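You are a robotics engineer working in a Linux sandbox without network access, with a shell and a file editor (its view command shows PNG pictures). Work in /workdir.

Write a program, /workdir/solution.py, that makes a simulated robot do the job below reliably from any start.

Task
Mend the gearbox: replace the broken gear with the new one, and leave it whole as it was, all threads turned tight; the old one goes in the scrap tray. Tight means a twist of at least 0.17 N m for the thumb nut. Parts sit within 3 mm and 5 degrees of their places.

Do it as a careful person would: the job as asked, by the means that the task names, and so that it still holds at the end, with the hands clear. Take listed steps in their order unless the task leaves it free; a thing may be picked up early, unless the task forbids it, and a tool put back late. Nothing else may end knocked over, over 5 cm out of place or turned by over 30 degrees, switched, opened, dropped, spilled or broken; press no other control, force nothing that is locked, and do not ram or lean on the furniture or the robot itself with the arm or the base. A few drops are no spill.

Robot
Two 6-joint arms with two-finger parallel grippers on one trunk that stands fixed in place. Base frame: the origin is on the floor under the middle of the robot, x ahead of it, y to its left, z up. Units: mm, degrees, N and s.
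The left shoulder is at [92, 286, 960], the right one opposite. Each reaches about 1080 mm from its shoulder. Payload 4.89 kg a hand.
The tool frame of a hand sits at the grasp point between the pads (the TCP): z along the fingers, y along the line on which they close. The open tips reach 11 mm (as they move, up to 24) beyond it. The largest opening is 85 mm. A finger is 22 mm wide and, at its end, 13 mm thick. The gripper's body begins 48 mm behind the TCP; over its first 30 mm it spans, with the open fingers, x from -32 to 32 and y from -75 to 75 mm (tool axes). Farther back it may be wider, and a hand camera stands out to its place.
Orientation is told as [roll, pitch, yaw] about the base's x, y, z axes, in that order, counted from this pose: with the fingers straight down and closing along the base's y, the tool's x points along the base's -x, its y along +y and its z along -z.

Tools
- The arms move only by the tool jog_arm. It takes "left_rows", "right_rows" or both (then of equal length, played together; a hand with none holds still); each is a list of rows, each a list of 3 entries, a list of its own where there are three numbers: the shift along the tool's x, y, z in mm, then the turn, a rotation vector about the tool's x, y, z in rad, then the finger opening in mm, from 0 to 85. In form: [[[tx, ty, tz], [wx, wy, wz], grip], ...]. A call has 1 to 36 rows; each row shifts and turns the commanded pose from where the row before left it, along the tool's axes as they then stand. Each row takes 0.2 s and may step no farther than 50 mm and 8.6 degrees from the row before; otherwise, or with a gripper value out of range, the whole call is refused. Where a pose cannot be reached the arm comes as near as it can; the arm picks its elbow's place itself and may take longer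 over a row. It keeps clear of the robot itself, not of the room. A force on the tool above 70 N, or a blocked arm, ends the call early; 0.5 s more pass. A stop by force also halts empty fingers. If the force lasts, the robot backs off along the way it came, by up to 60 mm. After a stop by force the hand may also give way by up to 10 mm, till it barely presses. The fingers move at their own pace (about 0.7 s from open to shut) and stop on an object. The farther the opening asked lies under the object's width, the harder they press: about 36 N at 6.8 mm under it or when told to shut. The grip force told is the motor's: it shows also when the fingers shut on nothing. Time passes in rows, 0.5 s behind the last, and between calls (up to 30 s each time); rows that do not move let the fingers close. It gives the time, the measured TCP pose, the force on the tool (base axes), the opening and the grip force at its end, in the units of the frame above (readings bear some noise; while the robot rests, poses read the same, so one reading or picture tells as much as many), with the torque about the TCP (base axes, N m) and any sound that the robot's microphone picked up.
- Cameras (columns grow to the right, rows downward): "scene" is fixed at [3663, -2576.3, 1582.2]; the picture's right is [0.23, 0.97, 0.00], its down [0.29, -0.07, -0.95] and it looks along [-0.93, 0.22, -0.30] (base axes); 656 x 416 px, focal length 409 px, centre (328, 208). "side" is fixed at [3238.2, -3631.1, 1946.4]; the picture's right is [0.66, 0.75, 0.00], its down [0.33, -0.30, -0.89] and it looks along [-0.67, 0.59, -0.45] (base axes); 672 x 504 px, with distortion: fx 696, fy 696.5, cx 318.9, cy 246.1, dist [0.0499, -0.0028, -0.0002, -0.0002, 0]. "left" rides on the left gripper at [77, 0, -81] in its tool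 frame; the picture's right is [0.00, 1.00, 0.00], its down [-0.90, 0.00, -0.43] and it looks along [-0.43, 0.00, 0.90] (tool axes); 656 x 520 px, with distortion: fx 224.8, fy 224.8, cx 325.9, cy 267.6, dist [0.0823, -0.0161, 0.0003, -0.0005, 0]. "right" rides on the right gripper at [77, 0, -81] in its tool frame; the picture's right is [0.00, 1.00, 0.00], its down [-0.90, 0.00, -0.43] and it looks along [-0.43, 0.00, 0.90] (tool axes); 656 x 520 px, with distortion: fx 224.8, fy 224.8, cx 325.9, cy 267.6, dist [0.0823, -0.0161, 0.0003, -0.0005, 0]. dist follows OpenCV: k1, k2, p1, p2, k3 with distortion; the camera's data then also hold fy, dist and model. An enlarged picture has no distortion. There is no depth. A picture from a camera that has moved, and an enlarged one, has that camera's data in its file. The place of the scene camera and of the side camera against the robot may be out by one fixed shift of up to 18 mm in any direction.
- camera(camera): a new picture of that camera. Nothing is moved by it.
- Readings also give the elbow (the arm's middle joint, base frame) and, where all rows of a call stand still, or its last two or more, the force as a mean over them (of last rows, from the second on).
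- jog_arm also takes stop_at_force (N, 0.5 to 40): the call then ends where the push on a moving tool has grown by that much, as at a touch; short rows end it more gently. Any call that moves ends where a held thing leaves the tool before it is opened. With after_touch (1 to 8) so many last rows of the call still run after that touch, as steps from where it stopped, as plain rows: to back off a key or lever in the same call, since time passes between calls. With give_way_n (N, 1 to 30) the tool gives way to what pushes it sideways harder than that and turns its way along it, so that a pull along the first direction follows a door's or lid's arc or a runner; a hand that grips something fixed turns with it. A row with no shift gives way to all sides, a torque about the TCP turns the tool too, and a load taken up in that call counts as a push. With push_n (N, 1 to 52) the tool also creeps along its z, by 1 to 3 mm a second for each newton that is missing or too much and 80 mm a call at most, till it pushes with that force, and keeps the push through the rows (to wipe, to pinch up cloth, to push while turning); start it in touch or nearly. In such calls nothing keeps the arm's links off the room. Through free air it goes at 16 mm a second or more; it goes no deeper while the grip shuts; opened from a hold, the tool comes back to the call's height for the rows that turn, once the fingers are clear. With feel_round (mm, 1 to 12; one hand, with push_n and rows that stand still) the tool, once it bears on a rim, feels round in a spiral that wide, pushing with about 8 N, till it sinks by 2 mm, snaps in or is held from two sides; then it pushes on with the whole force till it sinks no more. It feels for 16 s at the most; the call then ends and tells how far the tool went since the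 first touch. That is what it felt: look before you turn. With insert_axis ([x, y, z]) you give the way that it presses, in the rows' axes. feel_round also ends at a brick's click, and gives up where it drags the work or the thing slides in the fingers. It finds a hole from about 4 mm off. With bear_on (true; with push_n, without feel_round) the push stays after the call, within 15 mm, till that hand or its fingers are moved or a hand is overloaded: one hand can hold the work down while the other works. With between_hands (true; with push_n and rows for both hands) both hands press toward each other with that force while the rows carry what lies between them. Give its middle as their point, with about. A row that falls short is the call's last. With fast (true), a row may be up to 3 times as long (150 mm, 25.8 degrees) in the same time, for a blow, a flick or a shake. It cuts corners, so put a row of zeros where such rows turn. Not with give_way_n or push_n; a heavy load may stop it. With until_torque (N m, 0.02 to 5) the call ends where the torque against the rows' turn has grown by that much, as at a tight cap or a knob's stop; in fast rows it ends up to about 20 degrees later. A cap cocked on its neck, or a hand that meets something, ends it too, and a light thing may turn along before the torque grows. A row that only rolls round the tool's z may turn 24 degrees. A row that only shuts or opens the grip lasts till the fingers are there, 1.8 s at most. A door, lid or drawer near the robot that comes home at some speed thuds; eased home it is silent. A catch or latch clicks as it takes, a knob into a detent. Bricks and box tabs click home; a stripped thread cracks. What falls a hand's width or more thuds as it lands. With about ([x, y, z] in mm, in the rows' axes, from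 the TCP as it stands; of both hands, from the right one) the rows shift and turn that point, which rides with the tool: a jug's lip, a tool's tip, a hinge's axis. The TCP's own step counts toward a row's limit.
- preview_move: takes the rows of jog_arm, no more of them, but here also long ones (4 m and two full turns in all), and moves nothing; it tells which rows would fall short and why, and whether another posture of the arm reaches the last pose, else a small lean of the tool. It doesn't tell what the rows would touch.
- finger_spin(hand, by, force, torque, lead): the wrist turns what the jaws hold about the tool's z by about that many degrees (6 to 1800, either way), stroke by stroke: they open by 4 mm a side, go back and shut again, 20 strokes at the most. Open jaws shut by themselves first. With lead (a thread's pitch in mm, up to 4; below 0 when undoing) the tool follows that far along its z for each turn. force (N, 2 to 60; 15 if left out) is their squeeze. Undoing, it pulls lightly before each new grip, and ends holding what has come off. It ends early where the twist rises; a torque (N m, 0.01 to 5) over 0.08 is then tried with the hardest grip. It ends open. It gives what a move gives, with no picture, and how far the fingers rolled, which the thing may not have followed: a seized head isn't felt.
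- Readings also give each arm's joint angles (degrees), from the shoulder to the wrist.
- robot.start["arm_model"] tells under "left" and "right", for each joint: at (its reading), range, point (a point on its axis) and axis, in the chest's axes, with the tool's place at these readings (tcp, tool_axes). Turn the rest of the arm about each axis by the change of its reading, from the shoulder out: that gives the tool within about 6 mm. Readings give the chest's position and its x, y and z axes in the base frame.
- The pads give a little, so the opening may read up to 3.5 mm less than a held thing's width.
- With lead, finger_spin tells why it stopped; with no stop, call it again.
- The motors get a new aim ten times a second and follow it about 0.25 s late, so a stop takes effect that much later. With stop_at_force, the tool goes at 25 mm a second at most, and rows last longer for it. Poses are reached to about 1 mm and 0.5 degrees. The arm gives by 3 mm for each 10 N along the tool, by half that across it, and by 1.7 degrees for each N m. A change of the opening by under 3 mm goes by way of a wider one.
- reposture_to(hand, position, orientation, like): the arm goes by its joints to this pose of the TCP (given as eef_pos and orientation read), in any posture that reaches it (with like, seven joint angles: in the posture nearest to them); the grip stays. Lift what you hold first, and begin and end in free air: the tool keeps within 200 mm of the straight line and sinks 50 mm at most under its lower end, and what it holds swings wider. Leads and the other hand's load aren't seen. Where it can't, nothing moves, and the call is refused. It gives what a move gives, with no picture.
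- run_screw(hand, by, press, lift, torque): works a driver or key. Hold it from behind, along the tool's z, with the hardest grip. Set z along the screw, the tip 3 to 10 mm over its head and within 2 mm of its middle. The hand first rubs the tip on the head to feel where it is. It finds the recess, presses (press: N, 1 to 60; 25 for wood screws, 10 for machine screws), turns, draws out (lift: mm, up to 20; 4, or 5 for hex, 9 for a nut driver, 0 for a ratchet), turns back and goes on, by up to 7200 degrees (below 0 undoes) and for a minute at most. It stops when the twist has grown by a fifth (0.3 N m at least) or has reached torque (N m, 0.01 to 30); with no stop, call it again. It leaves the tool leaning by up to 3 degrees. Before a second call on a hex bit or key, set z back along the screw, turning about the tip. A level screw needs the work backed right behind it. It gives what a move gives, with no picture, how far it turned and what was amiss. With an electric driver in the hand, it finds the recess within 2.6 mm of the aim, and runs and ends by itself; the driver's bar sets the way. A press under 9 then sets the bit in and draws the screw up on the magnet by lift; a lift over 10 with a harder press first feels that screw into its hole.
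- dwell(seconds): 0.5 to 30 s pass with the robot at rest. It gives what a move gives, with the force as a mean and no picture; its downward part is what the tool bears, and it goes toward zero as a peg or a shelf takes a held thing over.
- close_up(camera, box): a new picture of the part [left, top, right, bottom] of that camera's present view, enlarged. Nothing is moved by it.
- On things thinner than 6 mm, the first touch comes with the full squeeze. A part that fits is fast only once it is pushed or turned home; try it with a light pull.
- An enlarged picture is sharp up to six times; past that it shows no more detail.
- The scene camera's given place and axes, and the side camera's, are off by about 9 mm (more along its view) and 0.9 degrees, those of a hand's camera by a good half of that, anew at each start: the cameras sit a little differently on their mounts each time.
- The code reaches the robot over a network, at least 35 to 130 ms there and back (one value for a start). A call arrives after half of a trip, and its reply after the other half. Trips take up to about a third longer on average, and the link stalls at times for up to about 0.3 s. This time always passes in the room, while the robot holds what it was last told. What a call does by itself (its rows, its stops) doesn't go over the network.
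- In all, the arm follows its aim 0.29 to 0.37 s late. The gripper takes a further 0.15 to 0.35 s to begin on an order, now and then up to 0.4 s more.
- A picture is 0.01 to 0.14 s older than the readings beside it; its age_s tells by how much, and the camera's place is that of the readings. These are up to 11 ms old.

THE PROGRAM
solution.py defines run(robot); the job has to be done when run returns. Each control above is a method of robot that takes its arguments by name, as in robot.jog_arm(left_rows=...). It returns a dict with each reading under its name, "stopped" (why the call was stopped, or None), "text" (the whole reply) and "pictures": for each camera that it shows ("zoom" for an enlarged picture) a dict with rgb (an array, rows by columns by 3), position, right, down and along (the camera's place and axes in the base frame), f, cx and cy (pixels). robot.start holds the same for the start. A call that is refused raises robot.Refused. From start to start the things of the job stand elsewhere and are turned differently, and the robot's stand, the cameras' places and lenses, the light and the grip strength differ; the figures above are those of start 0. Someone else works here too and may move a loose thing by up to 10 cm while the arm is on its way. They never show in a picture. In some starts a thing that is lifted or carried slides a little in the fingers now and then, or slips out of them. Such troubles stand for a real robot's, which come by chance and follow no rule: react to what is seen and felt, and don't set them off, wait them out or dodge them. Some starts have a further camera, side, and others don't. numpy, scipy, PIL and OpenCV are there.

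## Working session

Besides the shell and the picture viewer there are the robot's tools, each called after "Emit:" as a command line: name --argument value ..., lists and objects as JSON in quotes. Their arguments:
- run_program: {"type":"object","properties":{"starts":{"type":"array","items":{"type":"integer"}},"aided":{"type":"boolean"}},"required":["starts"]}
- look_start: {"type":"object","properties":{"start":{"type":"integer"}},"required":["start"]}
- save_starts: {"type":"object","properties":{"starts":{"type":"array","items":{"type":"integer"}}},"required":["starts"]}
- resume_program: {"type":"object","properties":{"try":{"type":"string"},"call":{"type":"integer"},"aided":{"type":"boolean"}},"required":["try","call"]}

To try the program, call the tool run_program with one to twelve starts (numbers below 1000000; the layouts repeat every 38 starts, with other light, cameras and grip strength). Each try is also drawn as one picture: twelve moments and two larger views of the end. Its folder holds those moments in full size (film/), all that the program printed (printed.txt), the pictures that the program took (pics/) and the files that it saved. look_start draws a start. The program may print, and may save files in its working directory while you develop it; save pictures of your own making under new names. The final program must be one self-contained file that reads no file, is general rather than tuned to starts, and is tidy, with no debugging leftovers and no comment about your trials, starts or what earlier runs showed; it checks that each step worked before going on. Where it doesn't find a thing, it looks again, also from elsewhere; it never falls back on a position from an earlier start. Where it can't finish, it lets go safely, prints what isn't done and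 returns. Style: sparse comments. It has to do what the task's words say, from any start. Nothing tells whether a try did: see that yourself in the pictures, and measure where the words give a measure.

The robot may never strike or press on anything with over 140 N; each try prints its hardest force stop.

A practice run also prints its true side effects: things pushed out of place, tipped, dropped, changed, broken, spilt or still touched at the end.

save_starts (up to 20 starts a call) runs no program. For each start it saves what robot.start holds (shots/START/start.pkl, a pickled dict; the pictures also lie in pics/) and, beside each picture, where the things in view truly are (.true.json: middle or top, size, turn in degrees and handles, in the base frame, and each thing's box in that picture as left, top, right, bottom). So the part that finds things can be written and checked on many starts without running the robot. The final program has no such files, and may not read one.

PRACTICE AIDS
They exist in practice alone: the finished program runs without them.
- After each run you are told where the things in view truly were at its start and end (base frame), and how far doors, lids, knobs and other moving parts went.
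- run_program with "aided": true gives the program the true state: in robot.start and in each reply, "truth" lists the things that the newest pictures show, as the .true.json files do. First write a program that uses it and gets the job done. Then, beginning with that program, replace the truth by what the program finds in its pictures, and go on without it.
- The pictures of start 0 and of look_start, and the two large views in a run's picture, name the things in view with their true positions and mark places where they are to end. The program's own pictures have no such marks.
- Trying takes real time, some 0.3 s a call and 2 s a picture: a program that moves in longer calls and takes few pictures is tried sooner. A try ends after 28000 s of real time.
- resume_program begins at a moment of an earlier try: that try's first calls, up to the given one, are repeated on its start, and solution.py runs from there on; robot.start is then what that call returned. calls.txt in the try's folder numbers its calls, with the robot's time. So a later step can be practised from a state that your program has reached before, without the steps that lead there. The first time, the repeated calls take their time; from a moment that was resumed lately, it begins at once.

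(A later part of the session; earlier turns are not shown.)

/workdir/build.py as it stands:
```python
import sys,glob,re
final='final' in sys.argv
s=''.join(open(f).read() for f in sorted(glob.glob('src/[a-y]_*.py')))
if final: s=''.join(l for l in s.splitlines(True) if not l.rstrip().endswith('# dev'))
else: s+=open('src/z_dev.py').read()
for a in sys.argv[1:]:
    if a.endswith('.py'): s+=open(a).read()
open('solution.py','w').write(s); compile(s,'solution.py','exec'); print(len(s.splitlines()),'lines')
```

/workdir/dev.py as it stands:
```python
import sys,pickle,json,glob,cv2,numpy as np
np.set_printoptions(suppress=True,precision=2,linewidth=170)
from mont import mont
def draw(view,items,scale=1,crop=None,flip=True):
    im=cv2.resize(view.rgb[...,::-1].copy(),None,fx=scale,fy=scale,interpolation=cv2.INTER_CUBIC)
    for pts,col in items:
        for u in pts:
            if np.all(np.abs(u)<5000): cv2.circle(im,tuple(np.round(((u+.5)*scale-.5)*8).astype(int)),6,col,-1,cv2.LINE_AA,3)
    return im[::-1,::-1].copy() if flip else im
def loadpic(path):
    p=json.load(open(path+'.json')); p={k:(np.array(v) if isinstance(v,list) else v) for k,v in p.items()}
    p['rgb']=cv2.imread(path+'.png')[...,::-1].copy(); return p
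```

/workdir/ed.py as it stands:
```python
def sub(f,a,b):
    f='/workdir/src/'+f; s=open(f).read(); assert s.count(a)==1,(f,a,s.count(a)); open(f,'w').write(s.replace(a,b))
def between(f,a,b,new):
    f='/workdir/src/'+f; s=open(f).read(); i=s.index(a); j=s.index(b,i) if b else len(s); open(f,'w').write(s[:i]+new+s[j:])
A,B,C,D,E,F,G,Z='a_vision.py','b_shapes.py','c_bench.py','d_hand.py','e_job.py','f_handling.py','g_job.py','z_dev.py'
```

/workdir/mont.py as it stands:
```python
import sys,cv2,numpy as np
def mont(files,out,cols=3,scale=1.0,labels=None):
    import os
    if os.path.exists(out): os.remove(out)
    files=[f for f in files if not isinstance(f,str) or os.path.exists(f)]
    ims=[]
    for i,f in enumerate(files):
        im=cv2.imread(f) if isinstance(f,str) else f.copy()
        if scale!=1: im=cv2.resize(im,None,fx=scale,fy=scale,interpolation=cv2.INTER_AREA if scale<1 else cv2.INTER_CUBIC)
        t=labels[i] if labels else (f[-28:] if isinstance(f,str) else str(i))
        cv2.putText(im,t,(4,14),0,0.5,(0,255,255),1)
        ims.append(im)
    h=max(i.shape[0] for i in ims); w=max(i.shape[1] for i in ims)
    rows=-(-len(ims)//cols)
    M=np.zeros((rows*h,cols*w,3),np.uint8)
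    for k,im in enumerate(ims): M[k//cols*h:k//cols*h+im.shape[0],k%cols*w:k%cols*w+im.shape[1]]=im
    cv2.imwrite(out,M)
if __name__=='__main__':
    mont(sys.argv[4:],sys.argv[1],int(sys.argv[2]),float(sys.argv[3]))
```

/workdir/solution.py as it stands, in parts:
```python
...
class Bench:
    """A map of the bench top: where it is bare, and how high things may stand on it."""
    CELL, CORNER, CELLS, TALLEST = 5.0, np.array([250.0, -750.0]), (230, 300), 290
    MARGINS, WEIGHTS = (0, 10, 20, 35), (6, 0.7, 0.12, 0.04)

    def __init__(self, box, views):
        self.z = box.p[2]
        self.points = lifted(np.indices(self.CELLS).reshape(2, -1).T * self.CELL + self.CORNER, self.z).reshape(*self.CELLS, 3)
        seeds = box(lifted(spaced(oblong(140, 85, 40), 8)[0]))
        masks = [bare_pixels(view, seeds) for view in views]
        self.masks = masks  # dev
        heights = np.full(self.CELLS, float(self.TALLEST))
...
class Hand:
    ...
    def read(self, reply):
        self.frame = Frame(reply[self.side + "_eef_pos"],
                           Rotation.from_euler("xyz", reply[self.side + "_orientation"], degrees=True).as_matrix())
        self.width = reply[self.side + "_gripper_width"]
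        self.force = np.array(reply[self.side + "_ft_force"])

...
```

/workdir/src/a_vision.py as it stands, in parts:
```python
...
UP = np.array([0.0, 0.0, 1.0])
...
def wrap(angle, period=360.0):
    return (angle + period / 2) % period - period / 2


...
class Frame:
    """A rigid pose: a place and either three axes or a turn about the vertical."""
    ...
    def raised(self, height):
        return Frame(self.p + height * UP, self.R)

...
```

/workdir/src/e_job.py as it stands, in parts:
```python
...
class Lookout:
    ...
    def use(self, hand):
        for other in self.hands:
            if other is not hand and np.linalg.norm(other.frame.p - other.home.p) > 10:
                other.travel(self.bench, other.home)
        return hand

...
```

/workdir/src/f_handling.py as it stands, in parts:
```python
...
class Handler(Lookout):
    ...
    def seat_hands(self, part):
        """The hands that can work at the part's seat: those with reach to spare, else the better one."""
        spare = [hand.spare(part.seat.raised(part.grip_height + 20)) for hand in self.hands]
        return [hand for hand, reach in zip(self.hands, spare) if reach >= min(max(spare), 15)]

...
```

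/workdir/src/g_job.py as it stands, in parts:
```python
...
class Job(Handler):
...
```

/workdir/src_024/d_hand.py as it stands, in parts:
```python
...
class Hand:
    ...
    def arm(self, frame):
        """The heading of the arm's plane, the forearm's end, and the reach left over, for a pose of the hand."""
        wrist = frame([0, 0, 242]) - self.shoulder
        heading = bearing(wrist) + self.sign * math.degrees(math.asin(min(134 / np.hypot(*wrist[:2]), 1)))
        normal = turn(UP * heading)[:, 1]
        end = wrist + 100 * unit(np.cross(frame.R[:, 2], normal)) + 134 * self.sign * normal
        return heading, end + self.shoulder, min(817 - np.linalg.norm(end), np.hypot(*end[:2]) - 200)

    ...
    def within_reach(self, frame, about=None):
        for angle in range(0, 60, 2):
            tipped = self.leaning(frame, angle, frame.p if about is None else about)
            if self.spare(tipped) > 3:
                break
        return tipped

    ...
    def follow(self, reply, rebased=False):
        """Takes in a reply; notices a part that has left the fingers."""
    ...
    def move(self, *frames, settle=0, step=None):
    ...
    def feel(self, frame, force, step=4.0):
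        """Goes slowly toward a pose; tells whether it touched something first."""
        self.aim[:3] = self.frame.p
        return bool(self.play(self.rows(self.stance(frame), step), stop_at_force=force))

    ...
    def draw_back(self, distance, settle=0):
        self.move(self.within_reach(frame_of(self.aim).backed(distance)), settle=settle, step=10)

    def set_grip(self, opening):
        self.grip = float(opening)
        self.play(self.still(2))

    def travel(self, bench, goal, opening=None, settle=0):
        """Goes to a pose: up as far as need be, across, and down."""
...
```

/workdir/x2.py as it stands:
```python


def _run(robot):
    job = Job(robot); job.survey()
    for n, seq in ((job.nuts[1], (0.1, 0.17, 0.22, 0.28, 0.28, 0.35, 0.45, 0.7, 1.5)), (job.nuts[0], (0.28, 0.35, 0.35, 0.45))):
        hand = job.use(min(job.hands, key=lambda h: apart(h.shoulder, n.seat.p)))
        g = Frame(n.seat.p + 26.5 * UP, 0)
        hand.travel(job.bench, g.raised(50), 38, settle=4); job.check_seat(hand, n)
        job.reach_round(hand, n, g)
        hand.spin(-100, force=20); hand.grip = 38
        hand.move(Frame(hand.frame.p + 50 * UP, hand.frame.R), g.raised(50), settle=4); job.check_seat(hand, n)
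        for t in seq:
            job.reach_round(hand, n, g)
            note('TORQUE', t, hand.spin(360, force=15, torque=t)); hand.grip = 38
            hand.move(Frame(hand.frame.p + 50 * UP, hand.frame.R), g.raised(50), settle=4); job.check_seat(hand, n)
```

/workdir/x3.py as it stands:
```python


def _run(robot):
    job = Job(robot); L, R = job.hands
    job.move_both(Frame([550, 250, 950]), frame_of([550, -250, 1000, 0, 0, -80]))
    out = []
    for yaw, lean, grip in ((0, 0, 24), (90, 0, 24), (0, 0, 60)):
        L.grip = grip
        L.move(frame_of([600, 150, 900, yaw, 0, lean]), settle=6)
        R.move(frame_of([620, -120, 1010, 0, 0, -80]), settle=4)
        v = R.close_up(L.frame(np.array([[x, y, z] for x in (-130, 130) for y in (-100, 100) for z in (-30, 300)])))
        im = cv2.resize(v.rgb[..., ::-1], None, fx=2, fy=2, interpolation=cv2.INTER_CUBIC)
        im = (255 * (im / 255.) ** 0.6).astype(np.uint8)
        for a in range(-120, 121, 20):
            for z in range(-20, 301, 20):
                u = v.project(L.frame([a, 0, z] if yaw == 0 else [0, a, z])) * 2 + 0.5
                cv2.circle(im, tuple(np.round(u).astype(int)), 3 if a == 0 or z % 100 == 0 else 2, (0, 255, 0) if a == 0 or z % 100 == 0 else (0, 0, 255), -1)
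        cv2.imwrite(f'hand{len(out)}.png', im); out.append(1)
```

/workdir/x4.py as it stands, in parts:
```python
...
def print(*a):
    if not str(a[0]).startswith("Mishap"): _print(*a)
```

View /workdir/v/a.jpg

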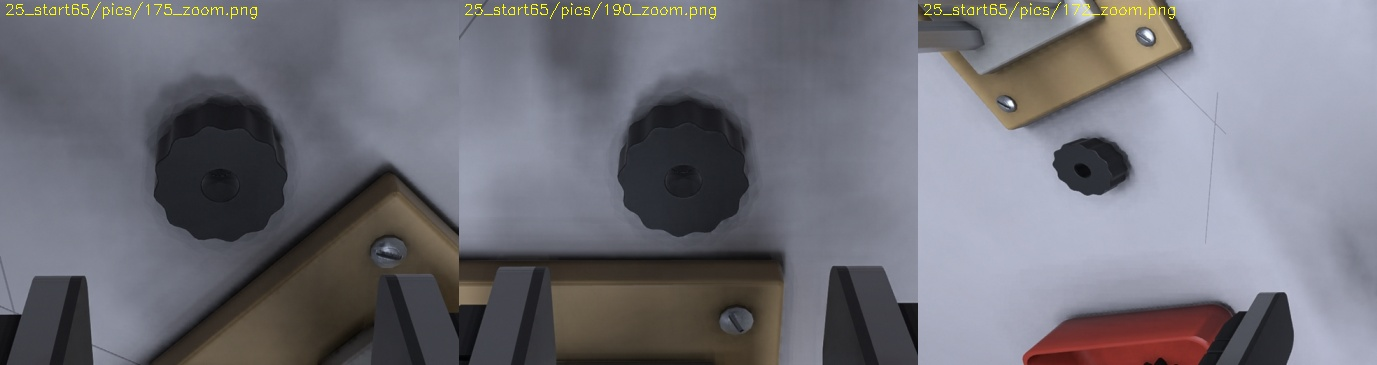

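```bash
cd /workdir && python - <<'EOF'
from ed import *
sub(C,"(6, 0.7, 0.12, 0.04)","(12, 0.7, 0.12, 0.04)")
EOF
python build.py final && cat > unused.py <<'EOF'
import ast,re,collections,builtins
s=open('solution.py').read(); t=ast.parse(s)
load=collections.Counter(); store=collections.defaultdict(list)
for n in ast.walk(t):
    if isinstance(n,ast.Name): (load.update([n.id]) if isinstance(n.ctx,ast.Load) else store[n.id].append(n.lineno))
    elif isinstance(n,ast.Attribute): (load.update([n.attr]) if isinstance(n.ctx,ast.Load) else store[n.attr].append(n.lineno))
    elif isinstance(n,(ast.FunctionDef,ast.ClassDef)): store[n.name].append(n.lineno)
    elif isinstance(n,ast.alias): store[(n.asname or n.name)].append(0)
print('never read:',{k:v for k,v in store.items() if not load[k]})
args={a.arg for n in ast.walk(t) if isinstance(n,ast.arguments) for a in n.args+[x for x in (n.vararg,n.kwarg) if x]}|{n.name for n in ast.walk(t) if isinstance(n,ast.ExceptHandler)}
print('undefined:',{n.id for n in ast.walk(t) if isinstance(n,ast.Name) and n.id not in store and n.id not in args and not hasattr(builtins,n.id)})
for f in ast.walk(t):
    if isinstance(f,ast.FunctionDef):
        L={n.id for n in ast.walk(f) if isinstance(n,ast.Name) and isinstance(n.ctx,ast.Load)}
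        S={n.id for n in ast.walk(f) if isinstance(n,ast.Name) and isinstance(n.ctx,ast.Store)}|{a.arg for a in f.args.args}
        if S-L-{'_','self'}: print(f.name,f.lineno,S-L-{'_','self'})
print('long lines',[(i+1,len(l)) for i,l in enumerate(s.splitlines()) if len(l)>135])
print('comments:'); [print('  ',l.strip()) for l in s.splitlines() if '#' in l]
print(re.findall(r'open\(|pickle|truth|imwrite|sleep|print\(.*',s))
EOF
python unused.py
```

```text
1548 lines
never read: {'__init__': [86, 122, 130, 212, 238, 253, 337, 429, 618, 727, 926], '__call__': [90], '__matmul__': [93], '_': [515, 499, 499, 606, 997, 1295, 1349, 1367, 1405, 1424, 1449, 629, 789, 1260, 1264, 1325, 500, 500, 1045, 1045, 1265, 1543, 1543, 376, 573, 573]}
undefined: set()
long lines [(306, 136), (972, 138), (1203, 138), (1214, 137), (1441, 137)]
comments:
   # ---- Geometry (mm and degrees)
   # ---- Pictures
   # ---- Fitting outlines to pictures
   # ---- Finding the pose of a fallen thing from its silhouettes
   # Most things come to lie flat, so a level pose counts for a little more.
   # ---- The gearbox and its parts
   # A coloured thing may stand in front of the part, so it counts less against it than the bench does.
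   # ---- The bench
   # The tall thing behind the work, the leaflet, leans away from it.
   # ---- The hands. A hand's frame is its tool frame turned upright: z toward the wrist, the camera toward -x.
   # The robot takes shifts to a tenth of a millimetre, so each row makes up for the rounding of the last.
   # ---- Looking for things
   # ---- Taking things up and setting them down
   # ---- The job
   # One that has fallen into the tray is laid down anew, if it can be taken.
['print(f"Mishap: {mishap}")', 'print("Not done: " + "; ".join(undone) if undone else "The gearbox is mended.")']
```

```bash
cd /workdir && grep -n "finger_spin" runs/025_start64/calls.txt | cut -c1-200 | tail -8; grep "finger_spin" runs/025_start64/log.txt | tail -4 | cut -c1-330
cat > solution.py <<'EOF'
def run(robot):
    r = robot.start
    side = min(("left", "right"), key=lambda s: r[s + "_eef_pos"][2])
    def go(rows):
        return robot.jog_arm(**{side + "_rows": rows})
    still = [[0, 0, 0], [0, 0, 0], 0]
    o = go([still] * 4)
    print("shut", o[side + "_gripper_width"], o[side + "_orientation"][2], o[side + "_moment"])
    out = []
    for k in range(22):
        o = go([[[0, 0, 0], [0, 0, -0.0175 * (1 if k < 12 else 3)], 0], still, still])
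        out.append((o[side + "_orientation"][2], o[side + "_moment"][2]))
    print(out)
EOF
```

```text
61:61 448.7 s finger_spin
62:62 510.9 s finger_spin
143:143 740.1 s finger_spin
144:144 804.7 s finger_spin
145:145 841.8 s finger_spin
161:161 937.2 s finger_spin
162:162 1002.1 s finger_spin
163:163 1038.6 s finger_spin
[145]     841.80 finger_spin {'hand': 'right', 'by': 1800, 'lead': 1.0, 'force': 15, 'torque': 0.34} r [839.6, -82.7, 882.7] [0.7, 0.0, 9.2] F[0.0, 0.3, 0.7] M[0.01, -0.01, 0.02] w37.0 g0.0 ['fingers rolled: 255.0', 'strokes: 4', 'stopped: the twist at the wrist rose to the torque asked for']
[161]     937.20 finger_spin {'hand': 'right', 'by': 1800, 'lead': 1.0, 'force': 15, 'torque': 0.34} r [839.7, -218.4, 885.7] [0.6, 0.0, -144.5] F[-0.7, 0.4, 0.1] M[0.01, 0.03, -0.03] w37.1 g0.1 ['fingers rolled: 1060.0', 'strokes: 7']
[162]     1002.10 finger_spin {'hand': 'right', 'by': 1800, 'lead': 1.0, 'force': 15, 'torque': 0.34} r [840.0, -218.4, 883.0] [-0.4, -0.5, -143.9] F[0.1, -0.1, -0.4] M[0.02, 0.01, 0.0] w37.1 g0.0 ['fingers rolled: 900.0', 'strokes: 6']
[163]     1038.60 finger_spin {'hand': 'right', 'by': 1800, 'lead': 1.0, 'force': 15, 'torque': 0.34} r [839.4, -218.6, 882.6] [0.2, 0.3, 37.9] F[0.4, 0.5, -0.1] M[0.01, 0.03, 0.0] w35.9 g0.0 ['fingers rolled: 225.0', 'strokes: 4', 'stopped: the twist at the wrist rose to the torque asked for']
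```

Emit:
resume_program --try "025_start64" --call 163

```text
start 64: the program ran to its end; ended at 746 s after 23 calls; force stops 0; side effects: none; picture: runs/026_start64/film.png
truly, at the start (base frame, mm): small gear middle [840.0, -114.0, 842.0], turned -72.0 degrees; small gear middle [840.0, -187.0, 842.0], turned -72.0 degrees; new gear middle [710.0, -152.0, 747.0], turned 1.0 degrees; gear cover middle [840.0, -150.0, 860.0], turned -90.0 degrees; thumb nut middle [840.0, -82.0, 862.0], turned -90.0 degrees; thumb nut middle [840.0, -218.0, 862.0], turned -90.0 degrees; broken gear middle [840.0, -150.0, 842.0], turned -90.0 degrees; scrap top [765.0, 125.0, 744.0], turned -92.0 degrees; scrap tray middle [765.0, 125.0, 754.0], turned -92.0 degrees
truly, at the end (base frame, mm): small gear middle [840.0, -114.0, 842.0], turned -72.0 degrees; small gear middle [840.0, -187.0, 842.0], turned -72.0 degrees; new gear middle [841.0, -150.0, 857.0], turned 64.0 degrees; gear cover middle [925.0, -375.0, 749.0], turned -89.0 degrees; thumb nut middle [823.0, 13.0, 746.0], turned 180.0 degrees; thumb nut middle [733.0, -223.0, 746.0], turned -90.0 degrees; broken gear middle [840.0, -150.0, 842.0], turned -90.0 degrees; scrap top [765.0, 125.0, 744.0], turned -92.0 degrees; orange ball middle [812.0, -352.0, 765.0], turned 161.0 degrees; ball dish middle [812.0, -352.0, 749.0], turned -102.0 degrees; leaflet middle [1151.0, -232.0, 873.0], turned -86.0 degrees; scrap tray middle [765.0, 125.0, 754.0], turned -92.0 degrees
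shut 0.1 5.5 [0.01, 0.02, -0.01]
[(6.4, -0.03), (7.4, 0.0), (8.4, 0.01), (9.4, -0.01), (10.4, 0.0), (11.4, -0.01), (12.4, -0.03), (13.4, 0.03), (14.4, -0.01), (15.4, 0.0), (16.4, 0.0), (17.4, 0.02), (20.2, 0.03), (23.3, -0.01), (26.4, -0.01), (29.4, -0.01), (32.6, -0.02), (35.4, -0.01), (38.4, -0.02), (41.5, 0.0), (44.2, 0.01), (47.4, 0.04)]
```

```bash
cd /workdir && cat > x5.py <<'EOF'


_withdraw = Job.withdraw


def measure(self):
    for nut in self.nuts:
        hand = self.use(self.seat_hands(nut)[0])
        grasp = Frame(nut.seat.p + nut.grip_height * UP, hand.arm(nut.seat)[0] - 30)
        hand.travel(self.bench, hand.within_reach(grasp.raised(35)), 38, settle=3)
        hand.move(grasp.raised(12), settle=2)
        hand.feel(grasp, 8, 3)
        hand.set_grip(0)
        out, yaw0 = [], hand.frame.yaw
        for k in range(20):
            o = self.robot.jog_arm(**{hand.side + "_rows": [[[0, 0, 0], [0, 0, -0.0175 * (1 if k < 10 else 3)], 0]] + hand.still(2)})
            out.append(f"{wrap(o[hand.side + '_orientation'][2] - yaw0):.0f}:{o[hand.side + '_moment'][2]:.2f}")
        hand.follow(o, True)
        print("width", hand.width, " ".join(out))
        hand.set_grip(38)
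        hand.draw_back(50)
    _withdraw(self)


Job.withdraw = measure
EOF
python build.py x5.py
```

```text
1733 lines
```

Emit:
run_program --starts '[16,20,3]' --aided true

```text
start 16: the program ran to its end; ended at 1115 s after 227 calls; force stops 0; side effects: none; picture: runs/027_start16/film.png
truly, at the start (base frame, mm): small gear middle [790.0, 36.0, 842.0], turned -72.0 degrees; small gear middle [790.0, -37.0, 842.0], turned -72.0 degrees; new gear middle [690.0, -227.0, 747.0], turned 128.0 degrees; gear cover middle [790.0, 0.0, 860.0], turned -90.0 degrees; thumb nut middle [790.0, 68.0, 862.0], turned -90.0 degrees; thumb nut middle [790.0, -68.0, 862.0], turned -90.0 degrees; broken gear middle [790.0, 0.0, 842.0], turned -90.0 degrees; scrap top [750.0, 229.0, 744.0], turned -77.0 degrees; orange ball middle [867.0, -328.0, 765.0], turned -180.0 degrees; scrap tray middle [750.0, 229.0, 754.0], turned -77.0 degrees; ball dish middle [867.0, -328.0, 749.0], turned -83.0 degrees
truly, at the end (base frame, mm): small gear middle [790.0, 36.0, 842.0], turned -72.0 degrees; small gear middle [790.0, -37.0, 842.0], turned -72.0 degrees; new gear middle [790.0, 0.0, 842.0], turned -142.0 degrees; gear cover middle [789.0, -1.0, 860.0], turned -90.0 degrees; thumb nut middle [790.0, 68.0, 862.0], turned -109.0 degrees; thumb nut middle [790.0, -68.0, 862.0], turned -41.0 degrees; broken gear middle [751.0, 229.0, 751.0], turned 0.0 degrees; scrap top [750.0, 229.0, 744.0], turned -77.0 degrees
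width 23.9 0:-0.10 2:-0.16 2:-0.10 3:-0.03 5:-0.02 6:-0.04 6:-0.13 8:-0.03 8:-0.12 10:-0.05 13:-0.07 16:-0.07 19:-0.06 22:-0.08 25:-0.09 28:-0.08 31:-0.02 34:-0.07 37:-0.01 40:0.03
width 24.3 0:-0.06 2:-0.12 3:-0.04 4:-0.12 5:-0.01 6:-0.04 7:-0.09 8:0.00 9:-0.15 10:-0.06 13:-0.04 16:0.03 19:-0.03 22:-0.03 25:0.01 28:-0.02 31:-0.01 34:0.02 37:-0.03 40:0.03
The gearbox is mended.

start 20: the program ran to its end; ended at 1149 s after 226 calls; force stops 0; side effects: none; picture: runs/027_start20/film.png
truly, at the start (base frame, mm): small gear middle [790.0, 36.0, 842.0], turned -72.0 degrees; small gear middle [790.0, -37.0, 842.0], turned -72.0 degrees; new gear middle [782.0, -145.0, 747.0], turned -97.0 degrees; gear cover middle [790.0, 0.0, 860.0], turned -90.0 degrees; thumb nut middle [790.0, 68.0, 862.0], turned -90.0 degrees; thumb nut middle [790.0, -68.0, 862.0], turned -90.0 degrees; broken gear middle [790.0, 0.0, 842.0], turned -90.0 degrees; scrap top [729.0, 199.0, 744.0], turned -94.0 degrees; scrap tray middle [729.0, 199.0, 754.0], turned -94.0 degrees
truly, at the end (base frame, mm): small gear middle [790.0, 36.0, 842.0], turned -72.0 degrees; small gear middle [790.0, -37.0, 842.0], turned -72.0 degrees; new gear middle [790.0, -1.0, 842.0], turned -141.0 degrees; gear cover middle [789.0, 0.0, 860.0], turned -90.0 degrees; thumb nut middle [790.0, 68.0, 862.0], turned -123.0 degrees; thumb nut middle [790.0, -68.0, 862.0], turned -43.0 degrees; broken gear middle [730.0, 198.0, 751.0], turned 0.0 degrees; scrap top [729.0, 199.0, 744.0], turned -94.0 degrees
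width 24.4 1:-0.23 1:-0.10 3:-0.21 4:-0.18 4:-0.22 6:-0.21 7:-0.25 8:0.00 9:-0.17 10:-0.22 13:-0.20 16:-0.19 19:-0.01 22:-0.04 25:-0.07 28:0.00 31:-0.04 34:-0.04 37:0.05 40:0.04
width 24.4 1:-0.10 2:-0.09 3:-0.06 4:-0.06 5:-0.04 6:-0.12 6:-0.08 8:-0.11 9:-0.11 10:-0.08 13:-0.04 16:-0.09 19:-0.04 22:-0.01 25:-0.01 28:-0.01 31:0.01 34:-0.04 37:0.02 40:0.04
The gearbox is mended.

start 3: the program ran to its end; ended at 1161 s after 236 calls; force stops 0; side effects: none; picture: runs/027_start3/film.png
truly, at the start (base frame, mm): small gear middle [840.0, -14.0, 842.0], turned -72.0 degrees; small gear middle [840.0, -87.0, 842.0], turned -72.0 degrees; new gear middle [704.0, -130.0, 747.0], turned 162.0 degrees; gear cover middle [840.0, -50.0, 860.0], turned -90.0 degrees; thumb nut middle [840.0, 18.0, 862.0], turned -90.0 degrees; thumb nut middle [840.0, -118.0, 862.0], turned -90.0 degrees; broken gear middle [840.0, -50.0, 842.0], turned -90.0 degrees; scrap top [938.0, 87.0, 744.0], turned -55.0 degrees
truly, at the end (base frame, mm): small gear middle [840.0, -14.0, 842.0], turned -72.0 degrees; small gear middle [840.0, -87.0, 842.0], turned -72.0 degrees; new gear middle [840.0, -50.0, 842.0], turned -115.0 degrees; gear cover middle [840.0, -50.0, 860.0], turned -90.0 degrees; thumb nut middle [840.0, 18.0, 862.0], turned -178.0 degrees; thumb nut middle [840.0, -118.0, 862.0], turned -117.0 degrees; broken gear middle [937.0, 87.0, 751.0], turned -179.0 degrees; scrap top [938.0, 87.0, 744.0], turned -55.0 degrees
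width 24.0 1:-0.13 2:-0.09 3:-0.10 4:-0.13 4:-0.13 6:-0.16 7:-0.17 8:-0.10 9:-0.26 10:-0.11 13:-0.25 16:-0.10 19:-0.20 22:-0.14 25:-0.12 28:-0.06 31:-0.08 34:0.02 37:-0.02 40:0.02
width 24.5 0:-0.23 2:-0.19 2:-0.16 4:-0.21 4:-0.26 5:-0.26 6:-0.36 7:-0.48 8:-0.40 9:-0.31 12:-0.31 15:-0.27 18:-0.35 21:-0.42 24:-0.26 27:-0.22 30:-0.15 34:-0.17 36:-0.08 40:-0.10
The gearbox is mended.
```

```bash
cd /workdir && for r in runs/00[3-8]_*; do echo "== $r"; grep -il "torque" $r/*.txt $r/*.py; grep -i "torque\|twist" $r/printed.txt | cut -c1-260 | head -14; done; python - <<'EOF'
import json,glob
f=sorted(glob.glob('shots/7/pics/*right*.true.json'))
print(f); d=json.load(open(f[0])); 
print(json.dumps(d)[:2500])
EOF
```

```text
== runs/003_start7
== runs/004_start7
== runs/005_start7
== runs/006_start7
== runs/007_start7
== runs/008_start7
['shots/7/pics/000_right.true.json']
{"time_s": 0.0, "things": [{"name": "small gear", "centre": [790.0, 36.0, 842.0], "size": [35.0, 34.0, 15.0], "yaw": -72.0, "tilt": 0, "foot_top_z": [835.0, 850.0], "box": [471, 336, 488, 353]}, {"name": "small gear", "centre": [790.0, -37.0, 842.0], "size": [35.0, 34.0, 15.0], "yaw": -72.0, "tilt": 0, "foot_top_z": [835.0, 850.0]}, {"name": "new gear", "centre": [752.0, -170.0, 747.0], "size": [47.0, 46.0, 15.0], "yaw": -177.0, "tilt": 0, "foot_top_z": [740.0, 755.0], "box": [338, 285, 360, 306]}, {"name": "gear cover", "centre": [790.0, 0.0, 860.0], "size": [160.0, 48.0, 18.0], "yaw": -90.0, "tilt": 0, "foot_top_z": [851.0, 869.0], "box": [406, 339, 515, 366]}, {"name": "thumb nut", "centre": [790.0, 68.0, 862.0], "size": [25.0, 25.0, 13.0], "yaw": -90.0, "tilt": 0, "foot_top_z": [855.0, 868.0], "box": [495, 350, 518, 367]}, {"name": "thumb nut", "centre": [790.0, -68.0, 862.0], "size": [25.0, 25.0, 13.0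], "yaw": -90.0, "tilt": 0, "foot_top_z": [855.0, 868.0], "box": [409, 348, 425, 365]}, {"name": "broken gear", "centre": [790.0, 0.0, 842.0], "size": [47.0, 46.0, 15.0], "yaw": -90.0, "tilt": 0, "foot_top_z": [835.0, 850.0]}, {"name": "scrap", "top": [747.0, 183.0, 744.0], "size": [114.0, 94.0], "yaw": -91.0}, {"name": "scrap tray", "centre": [747.0, 183.0, 754.0], "size": [120.0, 100.0, 28.0], "yaw": -91.0, "tilt": 0, "foot_top_z": [740.0, 768.0], "box": [491, 272, 589, 325]}, {"name": "orange ball", "centre": [747.0, -378.0, 765.0], "size": [43.0, 43.0, 43.0], "yaw": 169.0, "tilt": 0, "foot_top_z": [744.0, 787.0], "box": [231, 288, 255, 310]}, {"name": "ball dish", "centre": [747.0, -378.0, 749.0], "size": [72.0, 72.0, 18.0], "yaw": -94.0, "tilt": 0, "foot_top_z": [740.0, 758.0], "box": [224, 277, 265, 313]}]}
```

```bash
cd /workdir && for r in runs/027_*; do echo == $r; grep "finger_spin" $r/log.txt | sed 's/.*finger_spin {.hand.: //' | cut -c1-260; done; grep -h "thumb nut" runs/027_start16/truth.txt | tail -3 | cut -c1-400
```

```text
== runs/027_start16
'left', 'by': -1800, 'lead': -1.0, 'force': 20} l [790.0, 67.4, 884.8] [-0.4, 0.1, 135.4] F[0.3, -0.1, -0.4] M[-0.01, -0.02, -0.03] w35.7 g0.0 ['fingers rolled: -870.0', 'strokes: 6']
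'left', 'by': -1800, 'lead': -1.0, 'force': 20} l [789.9, 67.7, 887.0] [0.0, 0.1, 135.3] F[-0.4, 0.8, -0.8] M[0.0, -0.03, 0.01] w35.7 g0.1 ['fingers rolled: -900.0', 'strokes: 6']
'left', 'by': -1800, 'lead': -1.0, 'force': 20} l [789.9, 68.0, 893.5] [0.0, -0.1, 135.4] F[0.5, -1.0, -0.6] M[-0.01, -0.01, 0.01] w24.6 g38.7 ['fingers rolled: -540.0', 'strokes: 4', 'stopped: it has come off its thread and is still held']
'right', 'by': -1800, 'lead': -1.0, 'force': 20} r [790.0, -68.0, 885.4] [0.6, 0.5, 165.2] F[-0.1, 0.4, -0.5] M[0.0, 0.0, 0.02] w37.2 g0.1 ['fingers rolled: -870.0', 'strokes: 6']
'right', 'by': -1800, 'lead': -1.0, 'force': 20} r [789.8, -68.2, 887.7] [0.3, 0.3, 165.1] F[-0.2, 0.0, 0.0] M[0.0, -0.01, 0.02] w36.0 g0.1 ['fingers rolled: -720.0', 'strokes: 5']
'right', 'by': -1800, 'lead': -1.0, 'force': 20} r [790.0, -68.5, 895.9] [-0.7, 0.6, 165.6] F[-0.5, -0.1, 0.0] M[-0.04, 0.0, -0.01] w24.7 g38.8 ['fingers rolled: -720.0', 'strokes: 5', 'stopped: it has come off its thread and is still held']
'left', 'by': 1800, 'lead': 1.0, 'force': 15, 'torque': 0.34} l [790.3, 67.6, 881.0] [0.1, -0.6, -170.3] F[0.0, 0.7, -0.5] M[0.03, -0.03, 0.0] w35.7 g0.1 ['fingers rolled: 1040.0', 'strokes: 7']
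'left', 'by': 1800, 'lead': 1.0, 'force': 15, 'torque': 0.34} l [791.2, 67.8, 879.5] [-0.2, 0.0, -170.4] F[0.1, 0.4, -0.3] M[0.0, 0.0, 0.03] w37.0 g0.0 ['fingers rolled: 900.0', 'strokes: 6']
'left', 'by': 1800, 'lead': 1.0, 'force': 15, 'torque': 0.34} l [789.9, 67.8, 879.2] [0.0, 0.0, -56.3] F[0.4, 0.2, 0.0] M[0.0, 0.04, -0.01] w35.7 g0.0 ['fingers rolled: 202.0', 'strokes: 4', 'stopped: the twist at the wrist rose to the torque asked for']
'right', 'by': 1800, 'lead': 1.0, 'force': 15, 'torque': 0.34} r [790.3, -68.2, 881.0] [-0.2, 0.0, -134.3] F[0.4, -0.6, -0.3] M[-0.01, 0.02, -0.02] w35.7 g0.1 ['fingers rolled: 1050.0', 'strokes: 7']
'right', 'by': 1800, 'lead': 1.0, 'force': 15, 'torque': 0.34} r [790.2, -68.2, 879.4] [-0.5, -0.2, -134.1] F[0.5, 0.3, 0.4] M[-0.04, 0.0, 0.0] w35.8 g0.1 ['fingers rolled: 900.0', 'strokes: 6']
'right', 'by': 1800, 'lead': 1.0, 'force': 15, 'torque': 0.34} r [790.3, -68.1, 879.3] [0.0, 0.1, 37.4] F[-1.1, 0.1, 0.3] M[0.0, 0.0, 0.03] w36.7 g0.0 ['fingers rolled: 188.0', 'strokes: 4', 'stopped: the twist at the wrist rose to the torque asked for']
== runs/027_start20
'left', 'by': -1800, 'lead': -1.0, 'force': 20} l [790.1, 67.5, 884.6] [-0.3, 0.0, 135.0] F[0.3, 0.1, 0.1] M[-0.03, 0.0, -0.01] w37.1 g0.1 ['fingers rolled: -870.0', 'strokes: 6']
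'left', 'by': -1800, 'lead': -1.0, 'force': 20} l [790.5, 67.4, 886.0] [0.3, -0.4, 134.6] F[0.1, -0.5, -0.3] M[0.02, 0.01, -0.01] w36.0 g0.1 ['fingers rolled: -720.0', 'strokes: 5']
'left', 'by': -1800, 'lead': -1.0, 'force': 20} l [790.5, 67.3, 893.5] [0.3, 0.3, 135.0] F[-0.8, 0.1, -1.2] M[0.04, 0.02, 0.01] w24.5 g40.0 ['fingers rolled: -720.0', 'strokes: 5', 'stopped: it has come off its thread and is still held']
'right', 'by': -1800, 'lead': -1.0, 'force': 20} r [789.5, -68.3, 884.5] [-0.1, 0.4, 164.5] F[-0.9, 1.4, 0.0] M[0.0, 0.0, -0.02] w37.0 g0.0 ['fingers rolled: -870.0', 'strokes: 6']
'right', 'by': -1800, 'lead': -1.0, 'force': 20} r [790.0, -68.7, 887.4] [-0.5, -0.3, 164.7] F[0.3, -0.8, 0.2] M[-0.01, 0.01, 0.01] w37.0 g0.0 ['fingers rolled: -720.0', 'strokes: 5']
'right', 'by': -1800, 'lead': -1.0, 'force': 20} r [790.0, -68.5, 894.9] [-0.3, -0.4, 165.1] F[0.7, -0.3, -0.3] M[-0.03, -0.01, 0.02] w24.5 g39.6 ['fingers rolled: -720.0', 'strokes: 5', 'stopped: it has come off its thread and is still held']
'left', 'by': 1800, 'lead': 1.0, 'force': 15, 'torque': 0.34} l [790.1, 67.7, 881.7] [-0.3, 0.5, -169.8] F[0.6, -0.3, 0.3] M[0.0, 0.03, -0.02] w37.1 g0.1 ['fingers rolled: 1040.0', 'strokes: 7']
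'left', 'by': 1800, 'lead': 1.0, 'force': 15, 'torque': 0.34} l [789.5, 67.6, 879.5] [-0.1, 0.5, -170.1] F[-0.9, 0.0, 0.3] M[0.01, 0.0, 0.02] w37.1 g0.1 ['fingers rolled: 900.0', 'strokes: 6']
'left', 'by': 1800, 'lead': 1.0, 'force': 15, 'torque': 0.34} l [789.4, 67.6, 879.3] [0.3, -0.3, -12.7] F[-0.9, -0.1, 0.5] M[0.03, -0.01, -0.04] w37.1 g0.0 ['fingers rolled: 192.0', 'strokes: 5', 'stopped: the twist at the wrist rose to the torque asked for']
'right', 'by': 1800, 'lead': 1.0, 'force': 15, 'torque': 0.34} r [790.0, -68.3, 881.3] [-0.1, -0.3, -129.9] F[-0.2, -0.5, -0.6] M[0.03, -0.02, -0.02] w37.1 g0.0 ['fingers rolled: 1060.0', 'strokes: 7']
'right', 'by': 1800, 'lead': 1.0, 'force': 15, 'torque': 0.34} r [790.0, -68.5, 880.3] [-0.5, 0.1, -139.7] F[0.5, -1.2, 1.1] M[0.0, 0.03, 0.05] w36.2 g0.1 ['fingers rolled: 910.0', 'strokes: 6']
'right', 'by': 1800, 'lead': 1.0, 'force': 15, 'torque': 0.34} r [790.4, -68.6, 879.2] [0.6, 0.0, -1.7] F[-0.2, -1.4, 0.3] M[-0.02, 0.01, -0.01] w37.0 g0.1 ['fingers rolled: 201.0', 'strokes: 4', 'stopped: the twist at the wrist rose to the torque asked for']
== runs/027_start3
'left', 'by': -1800, 'lead': -1.0, 'force': 20} l [840.1, 17.2, 882.6] [-0.8, 0.3, 134.1] F[0.7, 0.3, 0.0] M[0.0, 0.01, 0.03] w36.1 g0.0 ['fingers rolled: -870.0', 'strokes: 6']
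'left', 'by': -1800, 'lead': -1.0, 'force': 20} l [840.3, 17.2, 884.1] [0.1, -0.1, 134.6] F[-0.7, 0.8, -0.3] M[0.0, 0.02, -0.03] w36.7 g0.0 ['fingers rolled: -720.0', 'strokes: 5']
'left', 'by': -1800, 'lead': -1.0, 'force': 20} l [839.9, 17.9, 891.3] [0.5, 0.0, 134.8] F[0.3, 0.0, -0.5] M[0.02, -0.01, 0.03] w24.4 g38.6 ['fingers rolled: -720.0', 'strokes: 5', 'stopped: it has come off its thread and is still held']
'right', 'by': -1800, 'lead': -1.0, 'force': 20} r [839.8, -118.3, 882.0] [0.1, -0.4, 165.0] F[1.0, -0.5, 0.8] M[0.02, 0.0, 0.01] w35.8 g0.1 ['fingers rolled: -870.0', 'strokes: 6']
'right', 'by': -1800, 'lead': -1.0, 'force': 20} r [840.3, -118.2, 884.5] [0.2, -0.3, 164.9] F[0.0, -0.6, 0.7] M[-0.01, 0.01, 0.0] w35.8 g0.1 ['fingers rolled: -900.0', 'strokes: 6']
'right', 'by': -1800, 'lead': -1.0, 'force': 20} r [839.9, -118.7, 891.2] [0.5, -0.2, 165.2] F[-0.1, -0.4, 0.1] M[-0.01, -0.01, 0.01] w24.3 g38.9 ['fingers rolled: -540.0', 'strokes: 4', 'stopped: it has come off its thread and is still held']
'left', 'by': 1800, 'lead': 1.0, 'force': 15, 'torque': 0.34} l [840.0, 18.7, 883.7] [-0.4, 0.3, -174.5] F[-0.1, 0.5, 0.2] M[0.02, 0.04, 0.04] w37.1 g0.0 ['fingers rolled: 1060.0', 'strokes: 7']
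'left', 'by': 1800, 'lead': 1.0, 'force': 15, 'torque': 0.34} l [839.2, 17.7, 881.4] [0.6, 0.6, -174.7] F[0.0, 0.0, -0.5] M[-0.02, 0.03, -0.03] w36.2 g0.0 ['fingers rolled: 900.0', 'strokes: 6']
'left', 'by': 1800, 'lead': 1.0, 'force': 15, 'torque': 0.34} l [839.9, 17.8, 880.8] [-0.3, -0.2, 69.2] F[0.6, -0.2, 0.1] M[0.01, -0.01, 0.01] w36.2 g0.0 ['fingers rolled: 219.0', 'strokes: 5', 'stopped: the twist at the wrist rose to the torque asked for']
'right', 'by': 1800, 'lead': 1.0, 'force': 15, 'torque': 0.34} r [839.8, -118.5, 883.8] [-0.3, -0.2, -135.9] F[0.2, 0.2, 0.2] M[-0.03, 0.04, 0.01] w36.4 g0.1 ['fingers rolled: 1050.0', 'strokes: 7']
'right', 'by': 1800, 'lead': 1.0, 'force': 15, 'torque': 0.34} r [840.0, -118.6, 882.3] [-0.6, 0.7, -135.9] F[-0.2, 0.2, -0.3] M[0.02, 0.0, 0.01] w37.3 g0.1 ['fingers rolled: 900.0', 'strokes: 6']
'right', 'by': 1800, 'lead': 1.0, 'force': 15, 'torque': 0.34} r [839.8, -118.7, 881.7] [-0.2, -0.7, 89.5] F[0.2, 0.4, -0.4] M[-0.01, 0.04, 0.04] w37.3 g0.1 ['fingers rolled: 229.0', 'strokes: 5', 'stopped: the twist at the wrist rose to the torque asked for']
[154] new gear [790.0, 0.0, 842.0] -142.0 0; gear cover [789.0, -1.0, 860.0] -90.0 0; thumb nut [790.0, 68.0, 862.0] -143.0 0; thumb nut [760.0, -165.0, 746.0] -30.0 0; broken gear [751.0, 229.0, 751.0] 0.0 0; scrap tray [750.0, 229.0, 754.0] -77.0 0
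[161] new gear [790.0, 0.0, 842.0] -142.0 0; gear cover [789.0, -1.0, 860.0] -90.0 0; thumb nut [790.0, 68.0, 862.0] -143.0 0; thumb nut [790.0, -68.0, 887.0] -60.0 1; broken gear [751.0, 229.0, 751.0] 0.0 0; scrap tray [750.0, 229.0, 754.0] -77.0 0
[171] new gear [790.0, 0.0, 842.0] -142.0 0; gear cover [789.0, -1.0, 860.0] -90.0 0; thumb nut [790.0, 68.0, 862.0] -143.0 0; thumb nut [790.0, -68.0, 862.0] -78.0 0; broken gear [751.0, 229.0, 751.0] 0.0 0; scrap tray [750.0, 229.0, 754.0] -77.0 0
```

```bash
cd /workdir && for r in runs/00[3-8]_*; do echo "== $r $(ls $r | grep -v jpg | xargs | cut -c1-200)"; wc -l $r/printed.txt; done; wc -l x1.py x2.py x3.py t?.py lib?.py dev.py; grep -l "torque" *.py; grep -n "torque" x?.py t?.py lib?.py dev.py | cut -c1-200
```

```text
== runs/003_start7 calls.txt film film.png pics printed.txt solution.py
29 runs/003_start7/printed.txt
== runs/004_start7 calls.txt film film.png pics printed.txt solution.py
8 runs/004_start7/printed.txt
== runs/005_start7 calls.txt film film.png pics printed.txt solution.py
47 runs/005_start7/printed.txt
== runs/006_start7 calls.txt film film.png pics printed.txt solution.py
29 runs/006_start7/printed.txt
== runs/007_start7 calls.txt film film.png pics printed.txt solution.py
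69 runs/007_start7/printed.txt
== runs/008_start7 calls.txt film film.png pics printed.txt solution.py
86 runs/008_start7/printed.txt
   32 x1.py
   15 x2.py
   18 x3.py
   14 t1.py
   17 t2.py
   47 t3.py
   23 t4.py
    9 t5.py
    8 t6.py
   13 t7.py
   34 lib0.py
   37 lib1.py
   49 lib2.py
   12 dev.py
  328 total
solution.py
x2.py
x2.py:14:            note('TORQUE', t, hand.spin(360, force=15, torque=t)); hand.grip = 38
```

```bash
cd /workdir && cat x2.py; grep -l TORQUE runs/*/log.txt; grep -h -B1 TORQUE runs/*/log.txt | cut -c1-330; echo; grep -n "spin\|rolled\|moment" runs/00[5-8]*/printed.txt | cut -c1-260 | head -40; grep -n "spin" runs/00[5-8]*/solution.py | cut -c1-200
```

```text
def _run(robot):
    job = Job(robot); job.survey()
    for n, seq in ((job.nuts[1], (0.1, 0.17, 0.22, 0.28, 0.28, 0.35, 0.45, 0.7, 1.5)), (job.nuts[0], (0.28, 0.35, 0.35, 0.45))):
        hand = job.use(min(job.hands, key=lambda h: apart(h.shoulder, n.seat.p)))
        g = Frame(n.seat.p + 26.5 * UP, 0)
        hand.travel(job.bench, g.raised(50), 38, settle=4); job.check_seat(hand, n)
        job.reach_round(hand, n, g)
        hand.spin(-100, force=20); hand.grip = 38
        hand.move(Frame(hand.frame.p + 50 * UP, hand.frame.R), g.raised(50), settle=4); job.check_seat(hand, n)
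        for t in seq:
            job.reach_round(hand, n, g)
            note('TORQUE', t, hand.spin(360, force=15, torque=t)); hand.grip = 38
            hand.move(Frame(hand.frame.p + 50 * UP, hand.frame.R), g.raised(50), settle=4); job.check_seat(hand, n)
runs/014_start7/log.txt
[44]     105.40 finger_spin {'hand': 'right', 'by': 360, 'lead': 1.0, 'force': 15, 'torque': 0.1} r [789.8, -68.1, 882.0] [-0.2, -0.2, -47.5] F[0.2, 0.0, 0.1] M[0.01, -0.01, -0.01] w36.5 g0.1 ['fingers rolled: 97.0', 'strokes: 3', 'stopped: the twist at the wrist rose to the torque asked for']
[44] TORQUE 0.10 the twist at the wrist rose to the torque asked for
--
[49]     124.80 finger_spin {'hand': 'right', 'by': 360, 'lead': 1.0, 'force': 15, 'torque': 0.17} r [789.9, -68.1, 881.5] [0.1, -0.1, -10.4] F[0.4, -0.1, -0.8] M[-0.02, 0.0, -0.04] w36.8 g0.1 ['fingers rolled: 8.0', 'strokes: 2', 'stopped: the twist at the wrist rose to the torque asked for']
[49] TORQUE 0.17 the twist at the wrist rose to the torque asked for
--
[54]     143.30 finger_spin {'hand': 'right', 'by': 360, 'lead': 1.0, 'force': 15, 'torque': 0.22} r [789.3, -68.2, 881.0] [-0.2, -0.1, -1.7] F[0.3, 1.4, 0.5] M[0.02, 0.0, -0.01] w35.8 g0.0 ['fingers rolled: 0.0', 'strokes: 2', 'stopped: the twist at the wrist rose to the torque asked for']
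[54] TORQUE 0.22 the twist at the wrist rose to the torque asked for
--
[59]     161.70 finger_spin {'hand': 'right', 'by': 360, 'lead': 1.0, 'force': 15, 'torque': 0.28} r [789.4, -68.1, 881.4] [0.1, 0.2, -9.4] F[0.1, 0.8, -0.2] M[0.02, 0.0, -0.01] w35.8 g0.0 ['fingers rolled: 0.0', 'strokes: 2', 'stopped: the twist at the wrist rose to the torque asked for']
[59] TORQUE 0.28 the twist at the wrist rose to the torque asked for
--
[64]     180.20 finger_spin {'hand': 'right', 'by': 360, 'lead': 1.0, 'force': 15, 'torque': 0.28} r [789.9, -68.4, 880.7] [0.1, -0.1, -4.8] F[0.1, -0.6, 0.1] M[0.01, 0.0, 0.0] w37.0 g0.1 ['fingers rolled: 0.0', 'strokes: 2', 'stopped: the twist at the wrist rose to the torque asked for']
[64] TORQUE 0.28 the twist at the wrist rose to the torque asked for
--
[69]     198.80 finger_spin {'hand': 'right', 'by': 360, 'lead': 1.0, 'force': 15, 'torque': 0.35} r [789.9, -68.3, 881.2] [0.0, -0.1, -13.0] F[0.6, 0.1, -0.3] M[-0.02, 0.0, -0.04] w37.3 g0.0 ['fingers rolled: 0.0', 'strokes: 2', 'stopped: the twist at the wrist rose to the torque asked for']
[69] TORQUE 0.35 the twist at the wrist rose to the torque asked for
--
[74]     278.20 finger_spin {'hand': 'right', 'by': 360, 'lead': 1.0, 'force': 15, 'torque': 0.45} r [790.0, -68.3, 881.3] [-0.1, -0.3, -26.0] F[0.6, 0.2, 0.8] M[-0.02, -0.05, 0.0] w36.9 g0.0 ['fingers rolled: 360.0', 'strokes: 9']
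[74] TORQUE 0.45 
--
[79]     340.20 finger_spin {'hand': 'right', 'by': 360, 'lead': 1.0, 'force': 15, 'torque': 0.7} r [790.2, -68.3, 880.5] [0.1, 0.3, 0.4] F[0.3, -0.5, 1.0] M[0.0, -0.02, 0.04] w37.3 g0.0 ['fingers rolled: 360.0', 'strokes: 7']
[79] TORQUE 0.70 
--
[84]     381.50 finger_spin {'hand': 'right', 'by': 360, 'lead': 1.0, 'force': 15, 'torque': 1.5} r [789.7, -68.3, 880.8] [-0.1, -0.1, 3.8] F[-0.4, 0.1, -0.3] M[-0.03, 0.03, -0.03] w37.3 g0.0 ['fingers rolled: 162.0', 'strokes: 5', 'stopped: it turns too hard, or the strokes slip, at about 0.54 N m']
[84] TORQUE 1.50 it turns too hard, or the strokes slip, at about 0.54 N m
--
[97]     428.60 finger_spin {'hand': 'left', 'by': 360, 'lead': 1.0, 'force': 15, 'torque': 0.28} l [790.0, 67.9, 881.0] [-0.1, 0.0, -67.1] F[-0.4, 0.4, -0.6] M[-0.03, 0.0, 0.0] w36.3 g0.1 ['fingers rolled: 122.0', 'strokes: 3', 'stopped: the twist at the wrist rose to the torque asked for']
[97] TORQUE 0.28 the twist at the wrist rose to the torque asked for
--
[102]     449.00 finger_spin {'hand': 'left', 'by': 360, 'lead': 1.0, 'force': 15, 'torque': 0.35} l [789.5, 67.8, 881.5] [0.1, 0.0, -13.2] F[-1.1, 0.3, 0.6] M[0.01, 0.0, 0.05] w36.0 g0.0 ['fingers rolled: 0.0', 'strokes: 2', 'stopped: the twist at the wrist rose to the torque asked for']
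[102] TORQUE 0.35 the twist at the wrist rose to the torque asked for
--
[107]     468.60 finger_spin {'hand': 'left', 'by': 360, 'lead': 1.0, 'force': 15, 'torque': 0.35} l [789.9, 67.6, 881.6] [0.1, -0.2, -22.1] F[1.0, -0.2, -0.7] M[-0.01, 0.04, -0.04] w36.0 g0.1 ['fingers rolled: 21.0', 'strokes: 2', 'stopped: the twist at the wrist rose to the torque asked for']
[107] TORQUE 0.35 the twist at the wrist rose to the torque asked for
--
[112]     512.30 finger_spin {'hand': 'left', 'by': 360, 'lead': 1.0, 'force': 15, 'torque': 0.45} l [789.6, 68.0, 880.9] [0.0, -0.1, -28.4] F[0.4, 0.1, -0.6] M[0.01, -0.01, 0.02] w36.2 g0.1 ['fingers rolled: 197.0', 'strokes: 5', 'stopped: the twist at the wrist rose to the torque asked for']
[112] TORQUE 0.45 the twist at the wrist rose to the torque asked for

runs/005_start7/printed.txt:45:fingers rolled: -890.0
runs/005_start7/printed.txt:47:{'stopped': None, 'fingers rolled': -890.0, 'strokes': 6}
runs/006_start7/printed.txt:2:      {'fingers rolled': -720.0, 'strokes': 5}
runs/006_start7/printed.txt:6:right_moment: [-0.01, -0.01, 0.0]
runs/006_start7/printed.txt:13:fingers rolled: -720.0
runs/006_start7/printed.txt:17:      {'fingers rolled': -720.0, 'strokes': 5}
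runs/006_start7/printed.txt:19:right_moment: [0.03, -0.02, 0.0]
runs/006_start7/printed.txt:26:fingers rolled: -720.0
runs/007_start7/printed.txt:15:      {'fingers rolled': -900.0, 'strokes': 6}
runs/007_start7/printed.txt:17:      {'fingers rolled': -720.0, 'strokes': 5}
runs/007_start7/printed.txt:19:      {'fingers rolled': -540.0, 'strokes': 4}
runs/005_start7/solution.py:38:    o=robot.finger_spin(hand='right',by=-1800,lead=-1.0,force=20);show(o);extra(o)
runs/006_start7/solution.py:38:        o=robot.finger_spin(hand='right',by=-1800,lead=-1.0,force=20);show(o)
runs/007_start7/solution.py:50:        o=robot.finger_spin(hand='right',by=-1800,lead=-1.0,force=20);show(o)
```

```bash
cd /workdir && grep "TORQUE\|seat" runs/014_start7/log.txt | cut -c1-140; cat runs/014_start7/printed.txt | head; ls runs/014_start7 | grep -v jpg | xargs
```

```text
[36] seat thumb nut [-0.57  0.48  1.15] 0.64 -0.10 0.98
[41] seat thumb nut [-0.43  0.34  1.48] 0.34 9.21 0.77
[44] TORQUE 0.10 the twist at the wrist rose to the torque asked for
[46] seat thumb nut [-0.55  0.38  1.05] 0.52 -6.93 0.96
[49] TORQUE 0.17 the twist at the wrist rose to the torque asked for
[51] seat thumb nut [-0.74  0.41  0.94] 0.54 5.67 0.99
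[54] TORQUE 0.22 the twist at the wrist rose to the torque asked for
[56] seat thumb nut [-0.43  0.33  0.6 ] 2.71 9.60 0.59
[59] TORQUE 0.28 the twist at the wrist rose to the torque asked for
[61] seat thumb nut [-0.55  0.46  0.93] 0.49 7.23 0.98
[64] TORQUE 0.28 the twist at the wrist rose to the torque asked for
[66] seat thumb nut [-0.61  0.59  0.92] 0.29 10.83 0.98
[69] TORQUE 0.35 the twist at the wrist rose to the torque asked for
[71] seat thumb nut [-0.67  0.51  1.04] 0.53 3.23 1.00
[74] TORQUE 0.45 
[76] seat thumb nut [-0.71  0.54  1.06] 0.53 -8.42 0.96
[79] TORQUE 0.70 
[81] seat thumb nut [-0.64  0.67  1.23] 0.54 -12.28 0.96
[84] TORQUE 1.50 it turns too hard, or the strokes slip, at about 0.54 N m
[86] seat thumb nut [-0.67  0.51  1.29] 0.69 -14.08 0.79
[89] seat thumb nut [-0.8  -0.37  0.8 ] 0.51 0.15 0.99
[94] seat thumb nut [-0.54 -0.34  0.98] 0.76 10.33 0.97
[97] TORQUE 0.28 the twist at the wrist rose to the torque asked for
[99] seat thumb nut [-0.62 -0.28  0.61] 0.74 11.81 0.94
[102] TORQUE 0.35 the twist at the wrist rose to the torque asked for
[104] seat thumb nut [-0.74 -0.24  0.66] 0.71 2.97 0.99
[107] TORQUE 0.35 the twist at the wrist rose to the torque asked for
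[109] seat thumb nut [-0.65 -0.3   0.55] 0.52 -2.06 0.98
[112] TORQUE 0.45 the twist at the wrist rose to the torque asked for
[114] seat thumb nut [-0.44 -0.35  0.62] 0.62 -6.47 0.97
calls.txt film film.png log.txt map.png pics printed.txt solution.py
```

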